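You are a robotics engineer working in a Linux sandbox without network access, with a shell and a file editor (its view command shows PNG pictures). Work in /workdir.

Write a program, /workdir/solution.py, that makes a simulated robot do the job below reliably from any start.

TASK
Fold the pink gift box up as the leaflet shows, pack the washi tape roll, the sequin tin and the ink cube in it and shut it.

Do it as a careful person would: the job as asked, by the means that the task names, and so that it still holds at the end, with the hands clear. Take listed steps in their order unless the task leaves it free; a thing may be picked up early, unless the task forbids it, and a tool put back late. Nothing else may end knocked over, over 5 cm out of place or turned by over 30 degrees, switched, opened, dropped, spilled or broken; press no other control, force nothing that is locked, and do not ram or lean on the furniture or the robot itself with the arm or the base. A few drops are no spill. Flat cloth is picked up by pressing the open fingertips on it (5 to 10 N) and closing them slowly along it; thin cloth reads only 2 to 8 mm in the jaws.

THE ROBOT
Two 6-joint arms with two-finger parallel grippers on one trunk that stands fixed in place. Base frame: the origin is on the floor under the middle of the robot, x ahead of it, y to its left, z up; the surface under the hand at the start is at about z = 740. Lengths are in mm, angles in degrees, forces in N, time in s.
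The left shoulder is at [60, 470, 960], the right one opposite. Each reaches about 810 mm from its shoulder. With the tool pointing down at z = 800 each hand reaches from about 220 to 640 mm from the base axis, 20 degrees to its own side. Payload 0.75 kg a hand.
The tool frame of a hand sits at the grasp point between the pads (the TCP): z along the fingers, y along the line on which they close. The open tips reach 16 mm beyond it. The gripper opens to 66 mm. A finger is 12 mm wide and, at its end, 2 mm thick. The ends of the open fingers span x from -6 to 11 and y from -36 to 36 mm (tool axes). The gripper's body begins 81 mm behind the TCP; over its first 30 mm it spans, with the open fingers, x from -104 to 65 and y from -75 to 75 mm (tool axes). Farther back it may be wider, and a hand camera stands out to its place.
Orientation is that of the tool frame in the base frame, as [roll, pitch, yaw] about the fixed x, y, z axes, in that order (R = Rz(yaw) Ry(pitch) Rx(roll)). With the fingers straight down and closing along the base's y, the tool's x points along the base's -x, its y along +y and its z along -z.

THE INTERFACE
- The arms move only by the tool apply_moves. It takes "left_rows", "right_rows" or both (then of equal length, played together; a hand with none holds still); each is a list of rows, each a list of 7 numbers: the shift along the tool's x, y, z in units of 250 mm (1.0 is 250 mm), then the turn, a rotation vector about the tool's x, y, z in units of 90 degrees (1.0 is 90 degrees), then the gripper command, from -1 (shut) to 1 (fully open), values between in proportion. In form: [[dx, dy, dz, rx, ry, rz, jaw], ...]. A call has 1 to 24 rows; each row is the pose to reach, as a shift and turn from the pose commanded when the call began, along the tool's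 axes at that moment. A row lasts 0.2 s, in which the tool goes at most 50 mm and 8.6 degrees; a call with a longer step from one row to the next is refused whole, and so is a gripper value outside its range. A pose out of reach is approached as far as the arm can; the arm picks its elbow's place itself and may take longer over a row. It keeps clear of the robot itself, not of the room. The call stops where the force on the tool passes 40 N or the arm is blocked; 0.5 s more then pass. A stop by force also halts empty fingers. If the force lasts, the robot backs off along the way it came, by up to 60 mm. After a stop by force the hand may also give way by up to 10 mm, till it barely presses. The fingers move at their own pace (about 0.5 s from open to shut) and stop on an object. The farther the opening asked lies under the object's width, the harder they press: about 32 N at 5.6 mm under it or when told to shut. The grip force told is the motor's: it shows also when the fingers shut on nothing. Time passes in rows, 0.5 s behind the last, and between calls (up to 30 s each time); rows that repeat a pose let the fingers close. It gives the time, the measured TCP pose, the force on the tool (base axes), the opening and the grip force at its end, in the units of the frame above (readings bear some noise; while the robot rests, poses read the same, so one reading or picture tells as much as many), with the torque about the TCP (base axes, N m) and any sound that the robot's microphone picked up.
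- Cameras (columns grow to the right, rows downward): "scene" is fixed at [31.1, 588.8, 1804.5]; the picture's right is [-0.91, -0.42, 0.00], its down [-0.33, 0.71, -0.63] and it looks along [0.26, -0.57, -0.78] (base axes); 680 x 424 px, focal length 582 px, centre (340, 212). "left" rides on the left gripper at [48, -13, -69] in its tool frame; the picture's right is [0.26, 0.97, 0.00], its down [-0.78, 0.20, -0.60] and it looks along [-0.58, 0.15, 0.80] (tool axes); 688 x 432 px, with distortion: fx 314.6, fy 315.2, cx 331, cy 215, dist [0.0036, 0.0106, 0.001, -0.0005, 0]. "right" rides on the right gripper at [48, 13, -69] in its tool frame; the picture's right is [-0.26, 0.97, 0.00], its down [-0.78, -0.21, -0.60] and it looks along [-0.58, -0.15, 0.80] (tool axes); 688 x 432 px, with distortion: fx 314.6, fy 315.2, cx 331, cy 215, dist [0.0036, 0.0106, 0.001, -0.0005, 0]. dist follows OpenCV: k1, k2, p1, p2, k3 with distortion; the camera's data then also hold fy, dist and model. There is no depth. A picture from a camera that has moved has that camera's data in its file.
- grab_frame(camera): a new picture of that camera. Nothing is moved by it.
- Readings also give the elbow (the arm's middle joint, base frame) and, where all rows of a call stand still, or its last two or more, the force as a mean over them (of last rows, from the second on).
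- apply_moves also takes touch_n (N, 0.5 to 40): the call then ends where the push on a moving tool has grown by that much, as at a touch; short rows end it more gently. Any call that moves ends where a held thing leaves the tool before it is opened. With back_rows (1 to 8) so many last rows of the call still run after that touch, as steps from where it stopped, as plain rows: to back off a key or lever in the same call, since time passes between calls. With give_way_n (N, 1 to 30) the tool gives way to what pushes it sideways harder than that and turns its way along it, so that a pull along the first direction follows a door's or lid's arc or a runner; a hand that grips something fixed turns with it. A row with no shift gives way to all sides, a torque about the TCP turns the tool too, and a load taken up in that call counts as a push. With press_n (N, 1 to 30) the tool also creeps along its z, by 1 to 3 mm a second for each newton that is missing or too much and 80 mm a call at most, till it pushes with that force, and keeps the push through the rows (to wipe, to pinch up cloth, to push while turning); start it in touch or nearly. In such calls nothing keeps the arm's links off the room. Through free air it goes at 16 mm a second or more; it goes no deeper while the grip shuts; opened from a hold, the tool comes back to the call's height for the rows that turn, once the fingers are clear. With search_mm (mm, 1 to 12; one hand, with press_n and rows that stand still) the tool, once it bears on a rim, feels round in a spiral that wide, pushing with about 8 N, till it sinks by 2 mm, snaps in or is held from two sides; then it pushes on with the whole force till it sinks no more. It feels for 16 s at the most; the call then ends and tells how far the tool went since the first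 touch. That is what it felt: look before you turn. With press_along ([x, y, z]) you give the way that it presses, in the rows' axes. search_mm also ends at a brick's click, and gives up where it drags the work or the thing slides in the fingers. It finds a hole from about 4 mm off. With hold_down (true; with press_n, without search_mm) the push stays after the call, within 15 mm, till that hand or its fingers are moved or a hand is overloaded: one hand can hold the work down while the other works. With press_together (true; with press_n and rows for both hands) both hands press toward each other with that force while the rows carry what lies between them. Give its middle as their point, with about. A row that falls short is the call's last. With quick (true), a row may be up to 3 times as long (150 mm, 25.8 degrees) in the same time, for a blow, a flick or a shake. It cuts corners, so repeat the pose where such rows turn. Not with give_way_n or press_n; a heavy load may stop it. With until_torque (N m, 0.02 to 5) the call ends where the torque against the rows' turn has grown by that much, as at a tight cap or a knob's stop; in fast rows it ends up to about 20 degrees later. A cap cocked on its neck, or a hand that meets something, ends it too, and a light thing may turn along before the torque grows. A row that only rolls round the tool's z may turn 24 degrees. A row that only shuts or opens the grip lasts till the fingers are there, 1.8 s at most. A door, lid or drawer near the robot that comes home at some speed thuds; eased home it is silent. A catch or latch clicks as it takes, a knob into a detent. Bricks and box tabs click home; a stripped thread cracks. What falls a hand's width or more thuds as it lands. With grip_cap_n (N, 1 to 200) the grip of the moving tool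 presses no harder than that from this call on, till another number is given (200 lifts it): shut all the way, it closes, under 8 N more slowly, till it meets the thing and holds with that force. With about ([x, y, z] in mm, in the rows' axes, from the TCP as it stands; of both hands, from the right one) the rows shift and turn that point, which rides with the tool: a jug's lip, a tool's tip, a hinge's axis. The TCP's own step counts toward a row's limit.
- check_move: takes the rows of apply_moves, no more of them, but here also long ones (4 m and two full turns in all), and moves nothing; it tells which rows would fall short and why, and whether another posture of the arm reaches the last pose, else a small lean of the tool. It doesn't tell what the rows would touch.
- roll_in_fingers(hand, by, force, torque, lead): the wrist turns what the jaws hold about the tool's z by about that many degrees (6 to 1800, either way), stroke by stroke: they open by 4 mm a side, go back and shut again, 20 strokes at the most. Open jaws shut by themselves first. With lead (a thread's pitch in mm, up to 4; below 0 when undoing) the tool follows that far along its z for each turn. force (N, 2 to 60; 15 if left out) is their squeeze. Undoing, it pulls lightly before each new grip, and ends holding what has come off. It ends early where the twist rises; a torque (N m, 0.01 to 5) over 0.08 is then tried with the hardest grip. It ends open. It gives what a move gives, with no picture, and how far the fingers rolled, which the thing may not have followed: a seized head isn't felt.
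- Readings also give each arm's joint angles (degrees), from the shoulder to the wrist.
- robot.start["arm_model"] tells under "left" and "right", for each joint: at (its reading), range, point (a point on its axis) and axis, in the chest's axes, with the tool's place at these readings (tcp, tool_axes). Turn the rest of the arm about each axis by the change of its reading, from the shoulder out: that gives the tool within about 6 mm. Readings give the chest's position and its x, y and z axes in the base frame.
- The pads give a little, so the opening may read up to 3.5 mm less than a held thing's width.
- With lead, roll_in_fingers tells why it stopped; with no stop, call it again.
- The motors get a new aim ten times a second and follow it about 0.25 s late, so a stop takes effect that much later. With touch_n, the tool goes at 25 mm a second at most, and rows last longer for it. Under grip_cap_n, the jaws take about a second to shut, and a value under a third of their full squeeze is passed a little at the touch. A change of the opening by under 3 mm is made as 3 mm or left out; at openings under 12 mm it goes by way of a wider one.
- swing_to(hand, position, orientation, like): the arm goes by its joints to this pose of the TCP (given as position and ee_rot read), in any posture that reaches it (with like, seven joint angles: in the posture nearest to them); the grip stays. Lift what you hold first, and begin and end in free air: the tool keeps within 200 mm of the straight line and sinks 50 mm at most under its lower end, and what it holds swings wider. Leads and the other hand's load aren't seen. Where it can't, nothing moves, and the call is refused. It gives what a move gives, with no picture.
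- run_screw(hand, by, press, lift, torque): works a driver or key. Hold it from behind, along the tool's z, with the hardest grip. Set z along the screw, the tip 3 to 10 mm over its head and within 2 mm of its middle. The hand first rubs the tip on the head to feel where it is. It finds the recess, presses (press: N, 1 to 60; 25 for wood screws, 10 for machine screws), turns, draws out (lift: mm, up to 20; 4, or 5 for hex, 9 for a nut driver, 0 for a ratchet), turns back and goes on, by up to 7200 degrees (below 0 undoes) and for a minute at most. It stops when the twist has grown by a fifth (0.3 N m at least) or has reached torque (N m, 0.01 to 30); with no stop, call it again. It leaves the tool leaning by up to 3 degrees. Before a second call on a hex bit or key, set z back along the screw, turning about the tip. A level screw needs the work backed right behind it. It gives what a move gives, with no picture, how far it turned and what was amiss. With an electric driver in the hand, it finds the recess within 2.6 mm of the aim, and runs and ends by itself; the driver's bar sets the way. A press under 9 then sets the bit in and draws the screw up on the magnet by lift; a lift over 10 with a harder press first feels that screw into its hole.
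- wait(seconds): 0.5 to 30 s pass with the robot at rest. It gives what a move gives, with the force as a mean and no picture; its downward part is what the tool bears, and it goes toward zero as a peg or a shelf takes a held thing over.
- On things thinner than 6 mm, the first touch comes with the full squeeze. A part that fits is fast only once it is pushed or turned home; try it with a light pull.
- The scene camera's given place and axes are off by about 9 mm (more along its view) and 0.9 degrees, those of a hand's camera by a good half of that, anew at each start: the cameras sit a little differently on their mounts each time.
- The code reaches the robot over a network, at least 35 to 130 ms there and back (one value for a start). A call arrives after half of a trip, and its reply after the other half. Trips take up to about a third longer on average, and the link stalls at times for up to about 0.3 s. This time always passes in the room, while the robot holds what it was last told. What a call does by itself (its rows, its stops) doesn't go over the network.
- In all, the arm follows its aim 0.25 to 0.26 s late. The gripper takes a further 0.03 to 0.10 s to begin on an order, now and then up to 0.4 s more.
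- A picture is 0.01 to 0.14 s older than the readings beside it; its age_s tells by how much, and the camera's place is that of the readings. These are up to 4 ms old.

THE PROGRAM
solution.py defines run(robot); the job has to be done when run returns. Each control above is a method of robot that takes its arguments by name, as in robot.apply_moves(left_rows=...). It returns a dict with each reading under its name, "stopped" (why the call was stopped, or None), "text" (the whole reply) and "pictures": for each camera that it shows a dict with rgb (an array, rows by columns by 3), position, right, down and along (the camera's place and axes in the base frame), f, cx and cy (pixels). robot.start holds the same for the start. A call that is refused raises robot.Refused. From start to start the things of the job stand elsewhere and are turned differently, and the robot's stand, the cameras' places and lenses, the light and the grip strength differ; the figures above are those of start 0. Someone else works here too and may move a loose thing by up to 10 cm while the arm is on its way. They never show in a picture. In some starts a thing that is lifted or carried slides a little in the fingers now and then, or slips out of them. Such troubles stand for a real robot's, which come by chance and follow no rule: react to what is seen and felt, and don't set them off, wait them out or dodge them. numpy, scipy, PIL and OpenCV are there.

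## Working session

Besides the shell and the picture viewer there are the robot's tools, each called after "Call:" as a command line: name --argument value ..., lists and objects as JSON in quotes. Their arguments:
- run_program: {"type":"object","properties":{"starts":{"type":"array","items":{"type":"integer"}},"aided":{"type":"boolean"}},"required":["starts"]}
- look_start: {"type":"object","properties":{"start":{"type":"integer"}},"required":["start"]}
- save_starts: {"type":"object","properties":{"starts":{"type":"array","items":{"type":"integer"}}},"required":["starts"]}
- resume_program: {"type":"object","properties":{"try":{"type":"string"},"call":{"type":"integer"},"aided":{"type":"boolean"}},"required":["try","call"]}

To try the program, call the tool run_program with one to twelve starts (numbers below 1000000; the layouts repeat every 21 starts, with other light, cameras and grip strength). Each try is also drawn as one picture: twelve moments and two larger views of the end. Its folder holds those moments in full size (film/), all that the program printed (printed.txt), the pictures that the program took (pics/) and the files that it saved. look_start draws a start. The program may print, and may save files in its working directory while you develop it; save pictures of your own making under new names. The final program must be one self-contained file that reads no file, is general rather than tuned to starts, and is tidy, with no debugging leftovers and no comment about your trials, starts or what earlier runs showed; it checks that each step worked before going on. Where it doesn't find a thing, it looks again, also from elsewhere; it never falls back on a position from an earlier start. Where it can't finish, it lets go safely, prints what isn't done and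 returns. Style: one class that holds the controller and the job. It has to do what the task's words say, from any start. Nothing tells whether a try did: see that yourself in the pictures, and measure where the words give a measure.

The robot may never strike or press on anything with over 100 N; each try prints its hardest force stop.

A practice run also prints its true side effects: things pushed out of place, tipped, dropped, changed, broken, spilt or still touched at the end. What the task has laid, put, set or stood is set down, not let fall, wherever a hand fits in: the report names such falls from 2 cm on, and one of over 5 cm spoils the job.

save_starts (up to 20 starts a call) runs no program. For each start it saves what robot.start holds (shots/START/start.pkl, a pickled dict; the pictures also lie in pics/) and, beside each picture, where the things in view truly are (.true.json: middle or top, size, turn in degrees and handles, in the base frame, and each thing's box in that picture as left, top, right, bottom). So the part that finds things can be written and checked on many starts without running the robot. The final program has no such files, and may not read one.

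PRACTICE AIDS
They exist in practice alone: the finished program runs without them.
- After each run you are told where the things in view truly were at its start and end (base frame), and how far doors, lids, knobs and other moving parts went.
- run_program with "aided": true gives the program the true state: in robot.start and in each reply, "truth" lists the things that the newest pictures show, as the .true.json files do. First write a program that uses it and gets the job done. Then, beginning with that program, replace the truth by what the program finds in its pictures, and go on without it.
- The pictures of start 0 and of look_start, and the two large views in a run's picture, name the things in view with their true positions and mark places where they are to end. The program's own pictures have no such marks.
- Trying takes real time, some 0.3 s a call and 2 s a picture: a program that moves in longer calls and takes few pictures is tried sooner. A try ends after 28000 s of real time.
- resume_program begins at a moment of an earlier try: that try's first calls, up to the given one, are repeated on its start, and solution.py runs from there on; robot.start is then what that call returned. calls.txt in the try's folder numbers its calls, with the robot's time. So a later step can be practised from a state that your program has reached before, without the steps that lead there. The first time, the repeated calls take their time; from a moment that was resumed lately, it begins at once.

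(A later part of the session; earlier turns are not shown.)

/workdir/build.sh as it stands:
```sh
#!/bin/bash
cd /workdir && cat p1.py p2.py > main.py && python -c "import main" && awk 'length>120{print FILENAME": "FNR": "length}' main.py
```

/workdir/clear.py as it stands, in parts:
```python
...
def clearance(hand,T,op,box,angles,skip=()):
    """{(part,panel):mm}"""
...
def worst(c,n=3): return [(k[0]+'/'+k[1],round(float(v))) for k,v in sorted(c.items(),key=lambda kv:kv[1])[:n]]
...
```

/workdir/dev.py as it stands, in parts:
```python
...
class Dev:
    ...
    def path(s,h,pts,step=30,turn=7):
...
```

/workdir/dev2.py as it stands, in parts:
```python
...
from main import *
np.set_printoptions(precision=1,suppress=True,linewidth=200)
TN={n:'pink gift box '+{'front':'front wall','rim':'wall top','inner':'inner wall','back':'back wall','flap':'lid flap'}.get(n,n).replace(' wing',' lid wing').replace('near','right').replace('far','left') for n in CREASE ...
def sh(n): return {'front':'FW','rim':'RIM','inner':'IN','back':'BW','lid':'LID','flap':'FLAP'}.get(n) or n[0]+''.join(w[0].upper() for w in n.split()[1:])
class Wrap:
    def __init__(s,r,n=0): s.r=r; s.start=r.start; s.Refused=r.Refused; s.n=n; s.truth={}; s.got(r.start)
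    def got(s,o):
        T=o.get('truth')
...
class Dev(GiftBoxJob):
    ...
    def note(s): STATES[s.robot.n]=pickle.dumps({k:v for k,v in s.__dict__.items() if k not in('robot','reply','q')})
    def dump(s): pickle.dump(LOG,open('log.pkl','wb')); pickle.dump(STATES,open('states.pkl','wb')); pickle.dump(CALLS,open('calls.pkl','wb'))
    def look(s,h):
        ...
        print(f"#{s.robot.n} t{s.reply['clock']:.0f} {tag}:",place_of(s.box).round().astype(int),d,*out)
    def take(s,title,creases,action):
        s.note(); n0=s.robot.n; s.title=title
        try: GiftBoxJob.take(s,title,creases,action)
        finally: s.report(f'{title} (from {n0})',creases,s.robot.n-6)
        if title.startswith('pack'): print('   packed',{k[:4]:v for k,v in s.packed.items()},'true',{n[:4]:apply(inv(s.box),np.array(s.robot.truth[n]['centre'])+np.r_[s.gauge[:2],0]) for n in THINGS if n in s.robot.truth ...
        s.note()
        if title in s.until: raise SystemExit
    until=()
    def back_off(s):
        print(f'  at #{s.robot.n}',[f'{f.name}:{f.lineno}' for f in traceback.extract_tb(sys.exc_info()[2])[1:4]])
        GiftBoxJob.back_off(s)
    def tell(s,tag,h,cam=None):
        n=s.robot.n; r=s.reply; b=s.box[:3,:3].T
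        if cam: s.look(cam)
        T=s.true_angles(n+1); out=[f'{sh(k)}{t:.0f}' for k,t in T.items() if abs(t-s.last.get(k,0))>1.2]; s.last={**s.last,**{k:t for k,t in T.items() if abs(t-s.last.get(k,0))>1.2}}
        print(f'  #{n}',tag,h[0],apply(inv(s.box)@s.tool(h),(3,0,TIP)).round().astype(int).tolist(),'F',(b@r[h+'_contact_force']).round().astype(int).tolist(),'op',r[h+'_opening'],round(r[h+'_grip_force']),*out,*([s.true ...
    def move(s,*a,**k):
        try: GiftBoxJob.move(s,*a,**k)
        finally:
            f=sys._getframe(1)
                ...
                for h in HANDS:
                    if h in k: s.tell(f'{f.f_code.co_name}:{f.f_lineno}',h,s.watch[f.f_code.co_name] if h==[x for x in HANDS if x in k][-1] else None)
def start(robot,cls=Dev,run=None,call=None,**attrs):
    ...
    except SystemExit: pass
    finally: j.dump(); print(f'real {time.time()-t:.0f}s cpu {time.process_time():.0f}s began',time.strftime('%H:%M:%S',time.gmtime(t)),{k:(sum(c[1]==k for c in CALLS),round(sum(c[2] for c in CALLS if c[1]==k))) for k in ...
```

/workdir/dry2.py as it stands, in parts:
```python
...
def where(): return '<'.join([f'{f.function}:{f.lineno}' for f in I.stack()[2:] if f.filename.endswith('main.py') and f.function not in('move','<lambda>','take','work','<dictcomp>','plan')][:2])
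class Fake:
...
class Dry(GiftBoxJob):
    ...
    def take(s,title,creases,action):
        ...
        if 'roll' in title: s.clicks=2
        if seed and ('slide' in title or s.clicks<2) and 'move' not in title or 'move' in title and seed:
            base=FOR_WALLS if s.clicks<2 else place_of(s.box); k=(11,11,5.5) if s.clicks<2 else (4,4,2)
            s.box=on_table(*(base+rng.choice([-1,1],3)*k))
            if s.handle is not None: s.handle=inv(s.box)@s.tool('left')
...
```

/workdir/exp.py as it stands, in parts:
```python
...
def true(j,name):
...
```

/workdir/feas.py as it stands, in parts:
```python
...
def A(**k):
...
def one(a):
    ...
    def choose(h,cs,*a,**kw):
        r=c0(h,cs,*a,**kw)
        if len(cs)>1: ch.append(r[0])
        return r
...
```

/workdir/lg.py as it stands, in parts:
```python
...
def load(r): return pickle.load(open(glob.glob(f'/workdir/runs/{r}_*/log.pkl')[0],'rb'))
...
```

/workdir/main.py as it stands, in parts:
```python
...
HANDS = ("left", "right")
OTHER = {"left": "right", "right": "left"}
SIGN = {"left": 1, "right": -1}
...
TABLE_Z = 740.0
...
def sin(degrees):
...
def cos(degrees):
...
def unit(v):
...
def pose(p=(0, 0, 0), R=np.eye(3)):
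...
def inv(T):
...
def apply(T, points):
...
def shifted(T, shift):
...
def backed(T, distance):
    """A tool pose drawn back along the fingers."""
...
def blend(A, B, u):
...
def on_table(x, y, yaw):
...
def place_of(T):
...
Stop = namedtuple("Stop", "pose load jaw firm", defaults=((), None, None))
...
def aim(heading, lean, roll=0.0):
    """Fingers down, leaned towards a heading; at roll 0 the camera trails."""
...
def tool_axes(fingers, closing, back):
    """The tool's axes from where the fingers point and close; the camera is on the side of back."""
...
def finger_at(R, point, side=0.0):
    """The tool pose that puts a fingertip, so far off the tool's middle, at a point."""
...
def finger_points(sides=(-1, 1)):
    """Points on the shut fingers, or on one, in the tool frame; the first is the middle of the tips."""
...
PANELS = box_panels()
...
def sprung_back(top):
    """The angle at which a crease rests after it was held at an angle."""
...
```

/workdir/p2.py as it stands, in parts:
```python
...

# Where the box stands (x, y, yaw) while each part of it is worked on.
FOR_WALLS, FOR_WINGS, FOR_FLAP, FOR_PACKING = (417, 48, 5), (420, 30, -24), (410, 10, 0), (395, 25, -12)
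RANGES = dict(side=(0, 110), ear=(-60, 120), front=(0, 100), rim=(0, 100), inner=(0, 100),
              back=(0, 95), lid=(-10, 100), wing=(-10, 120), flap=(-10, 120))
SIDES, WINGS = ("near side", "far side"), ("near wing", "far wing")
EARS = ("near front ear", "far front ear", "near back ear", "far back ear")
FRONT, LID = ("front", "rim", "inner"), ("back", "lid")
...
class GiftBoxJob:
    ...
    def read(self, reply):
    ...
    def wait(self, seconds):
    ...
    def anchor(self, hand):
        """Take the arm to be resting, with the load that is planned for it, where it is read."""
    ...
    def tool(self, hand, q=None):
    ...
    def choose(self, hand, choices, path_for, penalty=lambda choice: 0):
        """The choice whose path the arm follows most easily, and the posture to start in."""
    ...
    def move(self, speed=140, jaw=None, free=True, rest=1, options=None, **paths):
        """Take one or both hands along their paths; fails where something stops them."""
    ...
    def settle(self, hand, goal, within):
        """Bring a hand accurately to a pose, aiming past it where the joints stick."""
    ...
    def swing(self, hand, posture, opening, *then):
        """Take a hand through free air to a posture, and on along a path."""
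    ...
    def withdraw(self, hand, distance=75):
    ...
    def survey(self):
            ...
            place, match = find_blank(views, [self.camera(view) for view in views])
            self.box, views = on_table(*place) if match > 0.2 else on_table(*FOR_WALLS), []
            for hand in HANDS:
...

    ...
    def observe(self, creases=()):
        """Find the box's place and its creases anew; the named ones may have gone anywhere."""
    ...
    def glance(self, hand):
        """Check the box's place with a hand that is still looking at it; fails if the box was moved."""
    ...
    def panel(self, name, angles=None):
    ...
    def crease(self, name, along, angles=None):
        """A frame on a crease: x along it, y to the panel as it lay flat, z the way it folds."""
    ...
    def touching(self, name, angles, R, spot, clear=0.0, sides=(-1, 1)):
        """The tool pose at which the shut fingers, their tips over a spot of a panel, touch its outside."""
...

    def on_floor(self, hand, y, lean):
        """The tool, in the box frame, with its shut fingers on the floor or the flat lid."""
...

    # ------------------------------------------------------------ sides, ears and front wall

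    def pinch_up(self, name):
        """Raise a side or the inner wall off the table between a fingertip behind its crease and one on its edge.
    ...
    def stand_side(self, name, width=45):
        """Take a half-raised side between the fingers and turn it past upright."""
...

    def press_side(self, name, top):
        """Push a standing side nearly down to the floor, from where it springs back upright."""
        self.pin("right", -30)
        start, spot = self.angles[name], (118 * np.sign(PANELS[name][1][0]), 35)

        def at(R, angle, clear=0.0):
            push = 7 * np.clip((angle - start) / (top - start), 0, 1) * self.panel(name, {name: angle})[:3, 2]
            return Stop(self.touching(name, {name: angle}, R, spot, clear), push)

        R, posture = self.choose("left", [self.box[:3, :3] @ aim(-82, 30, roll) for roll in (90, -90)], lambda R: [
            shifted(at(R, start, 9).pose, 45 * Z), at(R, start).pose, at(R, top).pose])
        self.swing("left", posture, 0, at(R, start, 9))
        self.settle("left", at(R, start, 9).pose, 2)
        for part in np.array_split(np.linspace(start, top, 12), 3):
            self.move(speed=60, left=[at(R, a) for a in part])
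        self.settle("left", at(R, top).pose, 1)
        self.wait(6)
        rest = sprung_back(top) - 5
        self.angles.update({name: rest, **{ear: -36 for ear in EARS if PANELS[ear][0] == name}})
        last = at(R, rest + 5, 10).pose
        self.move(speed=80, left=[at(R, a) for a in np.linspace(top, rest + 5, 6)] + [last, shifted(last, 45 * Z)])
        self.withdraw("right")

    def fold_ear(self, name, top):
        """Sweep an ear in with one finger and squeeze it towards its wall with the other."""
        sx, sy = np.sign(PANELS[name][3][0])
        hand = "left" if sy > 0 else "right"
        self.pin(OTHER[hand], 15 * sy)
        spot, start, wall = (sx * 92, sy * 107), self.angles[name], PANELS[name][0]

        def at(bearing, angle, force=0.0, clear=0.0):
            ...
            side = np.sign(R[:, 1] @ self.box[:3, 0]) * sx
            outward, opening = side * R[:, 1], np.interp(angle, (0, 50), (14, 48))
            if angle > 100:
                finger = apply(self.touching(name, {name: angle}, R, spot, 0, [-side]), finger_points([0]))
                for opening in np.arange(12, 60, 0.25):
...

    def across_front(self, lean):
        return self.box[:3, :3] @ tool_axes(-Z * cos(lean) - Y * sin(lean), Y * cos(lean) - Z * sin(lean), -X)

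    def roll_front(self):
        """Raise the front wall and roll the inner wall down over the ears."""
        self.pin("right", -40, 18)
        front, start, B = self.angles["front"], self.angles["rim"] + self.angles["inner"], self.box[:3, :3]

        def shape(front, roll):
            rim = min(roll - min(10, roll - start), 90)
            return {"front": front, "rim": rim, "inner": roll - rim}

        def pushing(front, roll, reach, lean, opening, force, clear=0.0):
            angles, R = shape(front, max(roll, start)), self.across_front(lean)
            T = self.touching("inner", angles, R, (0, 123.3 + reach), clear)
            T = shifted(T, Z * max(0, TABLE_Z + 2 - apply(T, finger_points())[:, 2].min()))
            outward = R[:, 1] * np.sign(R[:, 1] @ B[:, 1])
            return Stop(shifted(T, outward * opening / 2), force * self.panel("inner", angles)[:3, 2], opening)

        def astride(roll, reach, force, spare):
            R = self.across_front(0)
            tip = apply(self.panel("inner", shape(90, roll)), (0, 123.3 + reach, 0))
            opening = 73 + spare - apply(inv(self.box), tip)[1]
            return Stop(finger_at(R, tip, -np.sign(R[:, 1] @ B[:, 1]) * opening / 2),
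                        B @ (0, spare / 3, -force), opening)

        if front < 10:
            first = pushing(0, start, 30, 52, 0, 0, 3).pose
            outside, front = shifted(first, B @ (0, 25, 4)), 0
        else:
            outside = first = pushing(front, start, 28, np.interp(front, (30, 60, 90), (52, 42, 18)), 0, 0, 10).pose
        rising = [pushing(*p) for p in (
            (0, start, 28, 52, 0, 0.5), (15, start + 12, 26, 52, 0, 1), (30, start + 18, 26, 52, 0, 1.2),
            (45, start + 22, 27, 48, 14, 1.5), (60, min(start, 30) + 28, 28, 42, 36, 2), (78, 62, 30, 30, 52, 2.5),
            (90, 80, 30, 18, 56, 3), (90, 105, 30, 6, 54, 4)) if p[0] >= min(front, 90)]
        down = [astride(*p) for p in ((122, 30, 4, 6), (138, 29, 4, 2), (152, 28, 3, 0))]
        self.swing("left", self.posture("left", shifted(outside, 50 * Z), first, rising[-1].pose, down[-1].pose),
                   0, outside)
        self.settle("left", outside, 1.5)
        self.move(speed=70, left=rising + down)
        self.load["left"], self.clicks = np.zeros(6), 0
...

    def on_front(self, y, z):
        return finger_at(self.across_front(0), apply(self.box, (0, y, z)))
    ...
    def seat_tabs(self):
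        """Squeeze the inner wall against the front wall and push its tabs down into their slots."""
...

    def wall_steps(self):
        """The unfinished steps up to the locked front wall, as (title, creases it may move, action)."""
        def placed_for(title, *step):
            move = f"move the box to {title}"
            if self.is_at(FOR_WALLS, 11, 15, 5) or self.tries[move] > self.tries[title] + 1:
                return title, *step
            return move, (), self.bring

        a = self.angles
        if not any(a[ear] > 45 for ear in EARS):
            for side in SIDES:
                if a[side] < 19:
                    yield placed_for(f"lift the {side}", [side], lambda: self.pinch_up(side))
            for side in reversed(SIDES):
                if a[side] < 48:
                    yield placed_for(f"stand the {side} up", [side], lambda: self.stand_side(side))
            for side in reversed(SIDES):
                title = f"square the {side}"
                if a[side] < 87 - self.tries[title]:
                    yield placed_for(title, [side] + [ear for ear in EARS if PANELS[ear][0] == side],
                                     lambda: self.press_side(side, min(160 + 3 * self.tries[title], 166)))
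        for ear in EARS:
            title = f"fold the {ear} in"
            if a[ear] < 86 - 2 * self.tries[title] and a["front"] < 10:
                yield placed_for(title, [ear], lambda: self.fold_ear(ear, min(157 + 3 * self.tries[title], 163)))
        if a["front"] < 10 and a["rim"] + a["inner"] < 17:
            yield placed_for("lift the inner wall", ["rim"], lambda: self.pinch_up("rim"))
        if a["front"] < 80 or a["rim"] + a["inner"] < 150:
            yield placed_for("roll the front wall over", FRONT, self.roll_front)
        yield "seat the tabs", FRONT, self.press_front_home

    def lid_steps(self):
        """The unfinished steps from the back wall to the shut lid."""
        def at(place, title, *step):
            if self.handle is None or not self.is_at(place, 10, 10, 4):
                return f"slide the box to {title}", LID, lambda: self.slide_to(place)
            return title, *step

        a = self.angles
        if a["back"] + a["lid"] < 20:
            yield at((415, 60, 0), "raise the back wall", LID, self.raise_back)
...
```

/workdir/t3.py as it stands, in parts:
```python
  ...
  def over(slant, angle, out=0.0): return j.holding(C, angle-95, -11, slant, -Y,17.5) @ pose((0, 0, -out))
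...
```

```bash
cd /workdir
python - <<'EOF'
s=open('p2.py').read()
# ---- bring
old=s[s.index('    def on_floor(self'):s.index('    # ------------------------------------------------------------ sides, ears')]
new='''    def on_floor(self, hand, y, lean, *places):
        """The tool, in the box frame, with its shut fingers on the floor or the flat lid; and a posture above it."""
        return self.choose(
            hand, [finger_at(aim(-SIGN[hand] * 82, lean, SIGN[hand] * roll), (0, y, 3.5)) for roll in (90, -90)],
            lambda T: [backed(self.box @ T, 75)] + [box @ T for box in (self.box, *places)])

    def pin(self, hand, y, push=20):
        """Pin the floor to the table, and let the other hand check that the box is still in place."""
        T, posture = self.on_floor(hand, y, 30)
        T = self.box @ T
        self.swing(hand, posture, 0, backed(T, 8))
        self.settle(hand, backed(T, 8), 2)
        self.move(speed=50, **{hand: [T, Stop(T, -push * Z)]})
        self.glance(OTHER[hand])

    def bring(self, place, push=14):
        """Drag the box to a place, with one hand on its floor and one on its lid."""
        start, goal, holds = self.box, on_table(*place), {}
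        for hand, y in (("left", 0), ("right", -190)):
            holds[hand], posture = self.on_floor(hand, y, 20, goal)
            self.swing(hand, posture, 0)
        self.move(**{hand: [backed(start @ T, 8)] for hand, T in holds.items()})
        self.move(speed=40, rest=2, **{hand: [Stop(start @ T, -push * Z)] for hand, T in holds.items()})
        holds = {hand: pose(apply(inv(start), self.tool(hand)[:3, 3]), T[:3, :3]) for hand, T in holds.items()}
        for _ in range(4):
            ways = {hand: (goal @ T - self.tool(hand))[:3, 3] * (1, 1, 0) for hand, T in holds.items()}
            if max(map(np.linalg.norm, ways.values())) < 3:
                break
            forces = {hand: min(np.linalg.norm(way), 6) * unit(way) - push * Z for hand, way in ways.items()}
            self.move(speed=50, rest=2, **{hand: [Stop(blend(start, goal, u) @ T, forces[hand], firm=(push, push + 10))
                                                  for u in np.linspace(0, 1, 5)] for hand, T in holds.items()})
            self.box = start = goal
        ends = {hand: self.tool(hand) for hand in HANDS}
        self.move(speed=80, **{hand: [Stop(T, -push * Z), T, backed(T, 80)] for hand, T in ends.items()})

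'''
s=s.replace(old,new)
# ---- press
old=s[s.index('    def press_side(self'):s.index('    def fold_ear(self')]
new='''    def press_side(self, name, top):
        """Push a standing side in to an angle; from nearly down on the floor it springs back upright."""
        self.pin("right", -30)
        start, spot = self.angles[name], (118 * np.sign(PANELS[name][1][0]), 35)

        def at(R, angle, clear=0.0, down=0.0):
            push = np.interp(angle - start, (0, 10, 60), (0, 2, 5)) * self.panel(name, {name: angle})[:3, 2]
            return Stop(self.touching(name, {name: angle}, R, spot, clear), push - down * Z)

        R, posture = self.choose("left", [self.box[:3, :3] @ aim(-82, 30, roll) for roll in (90, -90)], lambda R: [
            shifted(at(R, start, 9).pose, 45 * Z), at(R, start).pose, at(R, top).pose])
        self.swing("left", posture, 0, at(R, start, 9))
        self.settle("left", at(R, start, 9).pose, 2)
        self.move(speed=60, left=[at(R, a) for a in np.linspace(start, min(top, 135), 8)])
        if top > 135:
            for down in np.arange(6, 25, 3):
                self.move(speed=40, rest=2, left=[at(R, top, 0, down)])
                if (at(R, top).pose - self.tool("left"))[:3, 3] @ self.panel(name, {name: top})[:3, 2] < 1:
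                    break
            self.wait(5)
            self.angles.update({name: sprung_back(top) - 5, **{e: -36 for e in EARS if PANELS[e][0] == name}})
        else:
            self.settle("left", at(R, top).pose, 1)
        rest = min(self.angles[name] + 5, top)
        last = at(R, rest, 10).pose
        self.move(speed=80, left=[at(R, a).pose for a in np.linspace(top, rest, 6)] + [last, shifted(last, 45 * Z)])
        self.withdraw("right")

'''
s=s.replace(old,new)
# ---- roll
old=s[s.index('    def across_front(self'):s.index('    def on_front(self')]
new='''    def across_front(self, lean):
        return self.box[:3, :3] @ tool_axes(-Z * cos(lean) - Y * sin(lean), Y * cos(lean) - Z * sin(lean), -X)

    def under_front(self, name, angles, reach, lean, opening, force, clear=0.0):
        """The inner finger against the outside of the front or the inner wall, so far from its crease."""
        R = self.across_front(lean)
        T = self.touching(name, angles, R, (0, PANELS[name][1][1] + reach), clear)
        T = shifted(T, Z * max(0, TABLE_Z + 2 - apply(T, finger_points())[:, 2].min()))
        outward = R[:, 1] * np.sign(R[:, 1] @ self.box[:3, 1])
        return Stop(shifted(T, outward * opening / 2), force * self.panel(name, angles)[:3, 2], opening)

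    def raise_front(self):
        """Stand the front wall up again after it has sunk with the inner wall bent over."""
        self.pin("right", -40, 18)
        way = [self.under_front("front", {"front": a}, 38, 52, 0, a / 30)
               for a in np.linspace(self.angles["front"], 92, 7)]
        outside = shifted(way[0].pose, self.box[:3, :3] @ (0, 25, 0))
        self.swing("left", self.posture("left", shifted(outside, 50 * Z), way[0].pose, way[-1].pose), 0, outside)
        self.settle("left", outside, 1.5)
        self.move(speed=70, left=way)
        self.wait(5)
        self.angles["front"] = 52
        self.move(left=[shifted(way[-1].pose, self.box[:3, :3] @ (0, 45, z)) for z in (-10, 50)])
        self.withdraw("right")

    def roll_front(self):
        """Raise the front wall and roll the inner wall down over the ears."""
        self.pin("right", -40, 18)
        front, start, B = self.angles["front"], self.angles["rim"] + self.angles["inner"], self.box[:3, :3]

        def shape(front, roll):
            roll = max(roll, start)
            rim = min(roll - np.interp(start, (30, 100), (10, 70)), 90)
            return {"front": front, "rim": rim, "inner": roll - rim}

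        def pushing(front, roll, *how):
            return self.under_front("inner", shape(front, roll), *how)

        def astride(front, roll, reach, force, spare, clear=0.0):
            angles = shape(front, roll)
            tip = apply(self.panel("inner", angles), (0, 123.3 + reach, -clear))
            local = apply(inv(self.panel("front", angles)), tip)
            R, opening = self.across_front(90 - front), local[2] + spare
            return Stop(finger_at(R, tip, -np.sign(R[:, 1] @ B[:, 1]) * opening / 2),
                        B @ (0, spare / 3 * (force > 0), -force), opening)

        if start > 60:
            outside = astride(front, start, 30, 0, 12, 14).pose
            rising = [astride(a, start, 30, 0, 0, 4) for a in np.linspace(front, 90, 4)]
        else:
            lean = np.interp(front, (30, 60, 90), (52, 42, 18))
            outside = (pushing(front, start, 28, lean, 0, 0, 10).pose if front >= 10 else
                       shifted(pushing(0, start, 30, 52, 0, 0, 3).pose, B @ (0, 25, 4)))
            rising = [pushing(*p) for p in (
                (0, start, 28, 52, 0, 0.5), (15, start + 12, 26, 52, 0, 1), (30, start + 18, 26, 52, 0, 1.2),
                (45, start + 22, 27, 48, 14, 1.5), (60, min(start, 30) + 28, 28, 42, 36, 2), (78, 62, 30, 30, 52, 2.5),
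                (90, 80, 30, 18, 56, 3), (90, 105, 30, 6, 54, 4)) if p[0] >= min(front, 90) - 10]
        down = [astride(90, *p) for p in ((122, 30, 4, 6), (138, 29, 4, 2), (152, 28, 3, 0))]
        self.swing("left", self.posture("left", shifted(outside, 50 * Z), outside, rising[-1].pose, down[-1].pose),
                   min(rising[0].jaw * 1.3, 66), outside)
        self.settle("left", outside, 1.5)
        for part in (rising[:-2], rising[-2:-1], rising[-1:], down[:1], down[1:2], down[2:]):
            self.move(speed=70, free=False, left=part or [outside])
        self.load["left"], self.clicks = np.zeros(6), 0
        self.anchor("left")
        self.seat_tabs()

'''
s=s.replace(old,new)
old=s[s.index('    def wall_steps(self'):s.index('    def lid_steps(self')]
new='''    def wall_steps(self):
        """The unfinished steps up to the locked front wall, as (title, creases it may move, action)."""
        def at(span, title, *step):
            move, (x, y, yaw) = f"move the box to {title}", place_of(self.box)
            if span[0] < x < span[1] and abs(y - 48) < 15 and abs(yaw - 5) < 5 or self.tries[move] > self.tries[title] + 1:
                return title, *step
            return move, (), lambda: self.bring((np.clip(x, span[0] + 14, span[1] - 14), 48, 5))

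        a, spans = self.angles, {"near": NEAR_WORK, "far": FAR_WORK}
        if not any(a[ear] > 45 for ear in EARS):
            for side in SIDES:
                if a[side] < 17:
                    yield at(ANY_WORK, f"lift the {side}", [side], lambda: self.pinch_up(side))
            for side in reversed(SIDES):
                if a[side] < 48:
                    yield at(spans[side.split()[0]], f"stand the {side} up", [side], lambda: self.stand_side(side))
            for side in reversed(SIDES):
                title = f"square the {side}"
                if a[side] < 89 - self.tries[title]:
                    yield at(ANY_WORK, title, [side] + [ear for ear in EARS if PANELS[ear][0] == side],
                             lambda: self.press_side(side, min(163 + 3 * self.tries[title], 169)))
        if a["front"] < 60:
            for ear in EARS:
                title = f"fold the {ear} in"
                if a[ear] < 86 - 2 * self.tries[title] and a["front"] < 10:
                    yield at(spans[ear.split()[0]], title, [ear],
                             lambda: self.fold_ear(ear, min(157 + 3 * self.tries[title], 163)))
            if a["front"] < 10 and a["rim"] + a["inner"] < 17:
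                yield at(ANY_WORK, "lift the inner wall", ["rim"], lambda: self.pinch_up("rim"))
            for side in SIDES:
                title = f"push the {side} upright"
                if a[side] < 89 and self.tries[title] <= self.tries["roll the front wall over"]:
                    yield at(ANY_WORK, title, [side], lambda: self.press_side(side, 97))
        if a["front"] < 35 and a["rim"] + a["inner"] > 60:
            yield at(ANY_WORK, "raise the front wall", FRONT, self.raise_front)
        if a["front"] < 80 or a["rim"] + a["inner"] < 150:
            yield at(ANY_WORK, "roll the front wall over", FRONT, self.roll_front)
        yield "seat the tabs", FRONT, self.press_front_home

'''
s=s.replace(old,new)
s=s.replace('''# Where the box stands (x, y, yaw) while each part of it is worked on.
FOR_WALLS, FOR_WINGS, FOR_FLAP, FOR_PACKING = (417, 48, 5), (420, 30, -24), (410, 10, 0), (395, 25, -12)
''','''# Between which x the box stands for work on its walls, and where (x, y, yaw) for the later steps.
NEAR_WORK, FAR_WORK, ANY_WORK = (412, 442), (384, 414), (392, 428)
FOR_WINGS, FOR_FLAP, FOR_PACKING = (420, 30, -24), (410, 10, 0), (395, 25, -12)
''')
s=s.replace("on_table(*place) if match > 0.2 else on_table(*FOR_WALLS), []","on_table(*place) if match > 0.2 else on_table(410, 40, 0), []")
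s=s.replace('EARS = ("near front ear", "far front ear", "near back ear", "far back ear")','EARS = ("near front ear", "near back ear", "far front ear", "far back ear")')
open('p2.py','w').write(s)

d=open('dry2.py').read()
d=d.replace("""        if seed and ('slide' in title or s.clicks<2) and 'move' not in title or 'move' in title and seed:
            base=FOR_WALLS if s.clicks<2 else place_of(s.box); k=(11,11,5.5) if s.clicks<2 else (4,4,2)
            s.box=on_table(*(base+rng.choice([-1,1],3)*k))""","""        if 'push the' in title: s.angles[creases[0]]=92
        if seed and ('slide' in title or s.clicks<2):
            s.box=on_table(*(place_of(s.box)+rng.uniform(-1,1,3)*((9,9,3) if s.clicks<2 else (4,4,2))))""")
open('dry2.py','w').write(d)
f=open('feas.py').read()
f=f.replace(" 'tf':"," 'roll2':(A(s=90,e=92,front=52,rim=25,inner=60),lambda j:j.roll_front(),FRONT),'roll3':(A(s=90,e=92,front=40,rim=30,inner=80),lambda j:j.roll_front(),FRONT),'roll4':(A(s=90,e=92,front=30,rim=25,inner=20),lambda j:j.roll_front(),FRONT),'rf':(A(s=90,e=92,front=14,rim=30,inner=78),lambda j:j.raise_front(),FRONT),'nn':(A(s=85,e=92,rim=22),lambda j:j.press_side('near side',97),['near side']),'nf':(A(s=85,e=92,rim=22),lambda j:j.press_side('far side',97),['far side']),\n 'tf':")
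open('feas.py','w').write(f)
EOF
./build.sh; python feas.py 3 0 410,48,5 0 roll,roll2,roll3,roll4,rf,nn,nf,qn,qf -w; (python dry2.py 1 1 & python dry2.py 4 2; wait) | cut -c1-170
```

```text
main.py: 1588: 123
roll (410, 48, 5) ok [[ -1.    0.1   0.1   1.8]
 [  0.1   0.9   0.5 -48.5]
 [ -0.    0.5  -0.9  17.6]
 [  0.    0.    0.    1. ]]
roll2 (410, 48, 5) ok [[ -1.    0.1   0.1   1.8]
 [  0.1   0.9   0.5 -48.5]
 [ -0.    0.5  -0.9  17.6]
 [  0.    0.    0.    1. ]]
roll3 (410, 48, 5) ok [[ -1.    0.1   0.1   1.8]
 [  0.1   0.9   0.5 -48.5]
 [ -0.    0.5  -0.9  17.6]
 [  0.    0.    0.    1. ]]
roll4 (410, 48, 5) ok [[ -1.    0.1   0.1   1.8]
 [  0.1   0.9   0.5 -48.5]
 [ -0.    0.5  -0.9  17.6]
 [  0.    0.    0.    1. ]]
rf (410, 48, 5) ok [[ -1.    0.1   0.1   1.8]
 [  0.1   0.9   0.5 -48.5]
 [ -0.    0.5  -0.9  17.6]
 [  0.    0.    0.    1. ]]
nn (410, 48, 5) ok [[ -1.    0.1   0.1   1.8]
 [  0.1   0.9   0.5 -38.5]
 [ -0.    0.5  -0.9  17.6]
 [  0.    0.    0.    1. ]] [[ 1.   0.2  0.1]
 [ 0.2 -0.8 -0.5]
 [-0.   0.5 -0.9]]
nf (410, 48, 5) ok [[ -1.    0.1   0.1   1.8]
 [  0.1   0.9   0.5 -38.5]
 [ -0.    0.5  -0.9  17.6]
 [  0.    0.    0.    1. ]] [[ 1.   0.2  0.1]
 [ 0.2 -0.8 -0.5]
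 [-0.   0.5 -0.9]]
qn (410, 48, 5) ok [[ -1.    0.1   0.1   1.8]
 [  0.1   0.9   0.5 -38.5]
 [ -0.    0.5  -0.9  17.6]
 [  0.    0.    0.    1. ]] [[-1.  -0.2  0.1]
 [-0.2  0.8 -0.5]
 [-0.  -0.5 -0.9]]
qf (410, 48, 5) ok [[ -1.    0.1   0.1   1.8]
 [  0.1   0.9   0.5 -38.5]
 [ -0.    0.5  -0.9  17.6]
 [  0.    0.    0.    1. ]] [[ 1.   0.2  0.1]
 [ 0.2 -0.8 -0.5]
 [-0.   0.5 -0.9]]
! lift the near side | swing:878<pinch_up:1105 l [('body/', 5)]
! lift the near side | settle:825<pinch_up:1106 l [('body/', 5)]
! lift the near side | pinch_up:1108 l [('body/', 5)]
! fold the near front ear in | swing:878<fold_ear:1207 l [('finger/near front ear', 0)]
! fold the flap in | turn_leaf:1397 r [('cam/near wing', 0)]
! fold the flap in | turn_leaf:1400 r [('cam/near wing', 0)]
The box is folded, packed and shut.
dry ok 1030 s 389 calls
!  | swing:876<look_at:925 l [('elbow/', 28)]
! fold the near front ear in | swing:878<fold_ear:1207 l [('finger/near front ear', 0)]
! fold the far back ear in | swing:878<fold_ear:1207 r [('finger/far back ear', 0)]
! fold the flap in | turn_leaf:1397 r [('cam/near wing', 0)]
! fold the flap in | turn_leaf:1400 r [('cam/near wing', 0)]
! pack the washi tape roll | pack:1492 r [('body/', 9)]
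! pack the ink cube | pack:1492 r [('leaflet/', -7)]
! pack the ink cube | shut_on:881<pack:1494 r [('leaflet/', -7)]
The box is folded, packed and shut.
dry ok 1051 s 392 calls
```

```bash
cd /workdir && sed -i 's/if len(cs)>1: ch.append(r\[0\])/if len(cs)>1 and np.size(r[0])<4: ch.append(r[0])/' feas.py && cat > f5.py <<'EOF'
from feas import *
for k,e in (('e0','near front ear'),('e3','far back ear')):
    j=Dry(Fake()); j.box=on_table(425 if k=='e0' else 400,48,5); j.angles=A(s=94.6,e=-36); j.creases=[e]; j.observe()
    p0=j.plan
    def plan(h,path,speed):
        st=p0(h,path,speed); w=where()
        if 'fold_ear' in w and 'pin' not in w:
            for q,_,load,jaw in st[-6:] if 'swing' in w else st[::2]:
                T=j.tool(h,q); c=clear.clearance(h,T,jaw,j.box,j.angles,()); B=inv(j.box)@T
                print(w[:14],h[0],apply(B,(3,-jaw/2,TIP)).round(),apply(B,(3,jaw/2,TIP)).round(),q.round(),clear.worst(c,2))
            if w.startswith('fold_ear'): raise Failed
        return st
    j.plan=plan
    try: j.fold_ear(e,157)
    except Failed: pass
EOF
python f5.py 3 0 | grep -v "^!" | cut -c1-190
```

```text
swing:876<fold l [-117.   83.  131.] [-77.  68. 127.] [  36.   18.  112.   55.   51. -104.] [('finger/near side', 91), ('finger/near front ear', 94)]
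swing:876<fold l [-131.   73.  123.] [-97.  61. 121.] [  37.   19.  116.   65.   49. -113.] [('finger/near side', 82), ('finger/near front ear', 84)]
swing:876<fold l [-142.   67.  115.] [-112.   58.  113.] [  38.   19.  120.   74.   47. -121.] [('finger/near front ear', 75), ('finger/near side', 75)]
swing:876<fold l [-149.   65.  105.] [-125.   59.  104.] [  39.   19.  125.   84.   45. -129.] [('finger/near front ear', 66), ('finger/near side', 69)]
swing:876<fold l [-154.   68.   93.] [-135.   64.   93.] [  40.   19.  129.   93.   42. -138.] [('finger/near front ear', 57), ('finger/near side', 65)]
swing:876<fold l [-156.   74.   82.] [-142.   71.   82.] [  41.   20.  132.  101.   40. -144.] [('finger/near front ear', 49), ('finger/near side', 62)]
swing:878<fold l [-156.   74.   55.] [-142.   71.   55.] [  41.   25.  132.  106.   42. -152.] [('finger/near front ear', 27), ('cam/near front ear', 51)]
swing:878<fold l [-156.   74.   29.] [-142.   71.   29.] [  41.   30.  131.  111.   43. -158.] [('finger/near front ear', 6), ('cam/table', 30)]
swing:878<fold l [-156.   74.   17.] [-142.   71.   17.] [  41.   33.  131.  113.   44. -161.] [('finger/near front ear', 0), ('cam/table', 19)]
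fold_ear:1211 l [-150.   78.   16.] [-136.   76.   16.] [  40.   33.  130.  111.   44. -160.] [('finger/near front ear', 0), ('cam/table', 18)]
fold_ear:1211 l [-139.   94.   16.] [-125.   91.   16.] [  36.   33.  131.  108.   45. -160.] [('finger/near front ear', 0), ('cam/table', 17)]
fold_ear:1211 l [-123.  105.   14.] [-109.  102.   14.] [  32.   34.  130.  104.   46. -159.] [('finger/near front ear', 3), ('cam/table', 16)]
fold_ear:1211 l [-109.  110.   13.] [-95. 107.  13.] [  30.   34.  128.  100.   46. -157.] [('finger/near front ear', 6), ('cam/table', 15)]
fold_ear:1211 l [-102.  112.   11.] [-71. 107.  11.] [  28.   35.  125.   97.   47. -155.] [('finger/near front ear', 9), ('cam/table', 13)]
fold_ear:1211 l [-101.  105.   10.] [-54.  97.  10.] [  29.   37.  122.   96.   46. -153.] [('finger/near front ear', 3), ('cam/table', 12)]
swing:876<fold r [ 38. -83. 127.] [ -4. -71. 132.] [ 43.  34.  78.  30.  49. -51.] [('finger/far side', 99), ('finger/far back ear', 106)]
swing:876<fold r [ 65. -74. 115.] [ 30. -65. 119.] [ 40.  40.  73.  37.  49. -61.] [('finger/far side', 80), ('finger/far back ear', 83)]
swing:876<fold r [ 94. -69. 104.] [ 66. -64. 107.] [ 37.  45.  68.  44.  49. -70.] [('finger/far back ear', 67), ('finger/far side', 69)]
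swing:876<fold r [122. -70.  93.] [101. -66.  95.] [ 34.  51.  63.  52.  48. -79.] [('finger/far back ear', 57), ('finger/far side', 57)]
swing:876<fold r [150. -75.  83.] [137. -73.  83.] [ 31.  56.  58.  58.  48. -88.] [('finger/far back ear', 48), ('finger/far side', 59)]
swing:876<fold r [153. -76.  82.] [139. -73.  82.] [ 31.  56.  57.  59.  48. -89.] [('finger/far back ear', 49), ('finger/far side', 60)]
swing:878<fold r [153. -76.  55.] [139. -73.  55.] [ 31.  59.  57.  61.  47. -92.] [('finger/far back ear', 28), ('finger/far side', 51)]
swing:878<fold r [153. -76.  28.] [139. -73.  28.] [ 31.  62.  56.  63.  45. -94.] [('finger/far back ear', 7), ('cam/far wing', 27)]
swing:878<fold r [153. -76.  17.] [139. -73.  17.] [ 31.  64.  55.  64.  45. -95.] [('finger/far back ear', 3), ('cam/far wing', 16)]
fold_ear:1211 r [147. -81.  16.] [133. -78.  16.] [ 31.  62.  59.  66.  44. -98.] [('finger/far back ear', 0), ('cam/far wing', 15)]
fold_ear:1211 r [131. -97.  15.] [117. -94.  15.] [  30.   58.   68.   70.   43. -105.] [('finger/far back ear', 0), ('cam/far wing', 14)]
fold_ear:1211 r [ 120. -104.   14.] [ 106. -101.   14.] [  30.   56.   73.   73.   42. -109.] [('finger/far back ear', 5), ('cam/lid', 13)]
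fold_ear:1211 r [ 108. -110.   13.] [  94. -107.   13.] [  30.   54.   78.   76.   42. -113.] [('finger/far back ear', 11), ('cam/lid', 12)]
fold_ear:1211 r [ 101. -112.   11.] [  70. -106.   11.] [  31.   52.   82.   79.   41. -117.] [('cam/lid', 10), ('cam/far wing', 12)]
fold_ear:1211 r [ 101. -105.   10.] [ 54. -97.  10.] [  32.   52.   83.   81.   40. -118.] [('finger/far back ear', 7), ('cam/lid', 9)]
```

```bash
cd /workdir && python - <<'EOF'
s=open('p2.py').read()
s=s.replace('''        spot, start, wall = (sx * 92, sy * 107), self.angles[name], PANELS[name][0]
''','''        start, wall = self.angles[name], PANELS[name][0]
''')
s=s.replace('''            outward, opening = side * R[:, 1], np.interp(angle, (0, 50), (14, 48))
''','''            outward, opening = side * R[:, 1], np.interp(angle, (0, 50), (14, 48))
            spot = sx * 92, sy * np.interp(angle, (-30, 0), (120, 107))
''')
s=s.replace("NEAR_WORK, FAR_WORK, ANY_WORK = (412, 442), (384, 414), (392, 428)","FOR_NEAR, FOR_FAR, FOR_BOTH, FOR_ANY = (412, 442), (384, 414), (400, 428), (388, 438)")
s=s.replace('yield at(ANY_WORK, f"lift the {side}"','yield at(FOR_BOTH, f"lift the {side}"').replace('ANY_WORK','FOR_ANY').replace('NEAR_WORK','FOR_NEAR').replace('FAR_WORK','FOR_FAR')
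s=s.replace('''            if span[0] < x < span[1] and abs(y - 48) < 15 and abs(yaw - 5) < 5 or self.tries[move] > self.tries[title] + 1:
''','''            there = span[0] < x < span[1] and abs(y - 48) < 15 and abs(yaw - 5) < 5
            if there or self.tries[move] > self.tries[title] + 1:
''')
open('p2.py','w').write(s)

d=open('dev2.py').read()
d=d.replace("np.set_printoptions(precision=1,suppress=True,linewidth=200)","""np.set_printoptions(precision=1,suppress=True,linewidth=200)
import builtins; OUT=[]
def print(*a,**k):
    l=' '.join(map(str,a)); OUT.append(l); open('trace.txt','a').write(l+'\\n')
main.print=print""")
d=d.replace("finally: j.dump(); print(f'real {time.time()-t:.0f}s cpu {time.process_time():.0f}s began',time.strftime('%H:%M:%S',time.gmtime(t)),{k:(sum(c[1]==k for c in CALLS),round(sum(c[2] for c in CALLS if c[1]==k))) for k in {c[1] for c in CALLS}})",
"finally: j.dump(); builtins.print(f'real {time.time()-t:.0f}s cpu {time.process_time():.0f}s',[l[:110] for l in OUT if l[0]!=' '][-2:])")
d=d.replace("    def take(s,title,creases,action):\n        s.note();","    most=4\n    def take(s,title,creases,action):\n        if s.tries[title]>=s.most or s.reply['clock']>s.limit: raise SystemExit\n        s.note();")
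d=d.replace("    until=()\n","    until=(); limit=1e9\n")
d=d.replace("s.watch[f.f_code.co_name] if h==[x for x in HANDS if x in k][-1] else None)","(h if s.watch[f.f_code.co_name]=='own' else s.watch[f.f_code.co_name]) if h==[x for x in HANDS if x in k][-1] else None)")
d=d.replace("        if cam: s.look(cam)\n","        if cam=='scene': s.robot.grab_frame(camera=cam)\n        elif cam: s.look(cam)\n")
open('dev2.py','w').write(d)
EOF
./build.sh; python f5.py 3 0 | grep -v "^!" | cut -c1-190 | sed -n '9,13p;24,27p'; python - <<'EOF'
import pickle,glob,json
for S in (3,1,6,9):
    for f in sorted(glob.glob(f'/workdir/shots/{S}/pics/*scene*.true.json')):
        T=json.load(open(f)); T=T if isinstance(T,list) else T['things']; print(S,[t['name'].replace('pink gift box ','') for t in T if 'pink' in t['name']])
EOF
```

```text
swing:878<fold l [-147.   96.   16.] [-134.   94.   16.] [  37.   32.  133.  110.   45. -162.] [('finger/near front ear', 1), ('cam/table', 18)]
fold_ear:1212 l [-141.  101.   16.] [-127.   98.   16.] [  35.   33.  132.  108.   46. -162.] [('finger/near front ear', 0), ('cam/table', 18)]
fold_ear:1212 l [-131.  108.   15.] [-117.  106.   15.] [  33.   33.  132.  105.   46. -161.] [('finger/near front ear', 2), ('cam/table', 17)]
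fold_ear:1212 l [-109.  110.   13.] [-95. 107.  13.] [  30.   34.  128.  100.   46. -157.] [('finger/near front ear', 6), ('cam/table', 15)]
fold_ear:1212 l [-102.  112.   11.] [-71. 107.  11.] [  28.   35.  125.   97.   47. -155.] [('finger/near front ear', 9), ('cam/table', 13)]
fold_ear:1212 r [ 130. -106.   15.] [ 116. -106.   15.] [  28.   62.   59.   63.   54. -105.] [('finger/far back ear', 7), ('cam/far wing', 14)]
fold_ear:1212 r [ 114. -109.   14.] [ 100. -109.   14.] [  28.   59.   66.   66.   53. -109.] [('finger/far back ear', 12), ('cam/far wing', 12)]
fold_ear:1212 r [ 102. -108.   12.] [  79. -108.   12.] [  29.   57.   72.   68.   51. -112.] [('finger/far back ear', 8), ('cam/lid', 11)]
fold_ear:1212 r [ 100. -102.   10.] [  60. -102.   10.] [  30.   56.   74.   70.   49. -114.] [('finger/far back ear', 3), ('cam/lid', 9)]
3 ['pink gift box', 'inside', 'right side', 'right front ear', 'lid flap', 'front wall', 'right back ear', 'wall top', 'back wall']
1 ['pink gift box', 'inside', 'lid flap', 'right lid wing', 'right side']
6 ['pink gift box', 'inside', 'right side', 'right front ear', 'right back ear', 'front wall', 'back wall', 'wall top', 'inner wall', 'left side']
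9 ['pink gift box', 'inside', 'lid flap', 'right side', 'right front ear', 'lid', 'right lid wing', 'right back ear', 'left lid wing']
```

```bash
cd /workdir && cat > solution.py <<'EOF'
import sys; sys.path.insert(0,'/workdir')
from dev2 import *
W=dict.fromkeys('press_side fold_ear roll_front seat_tabs raise_front raise_back overbend_wing shut_lid pack'.split(),'own')
def run(robot): start(robot,watch=W,most=4,limit=1350)
EOF
```

```text
(no output)
```

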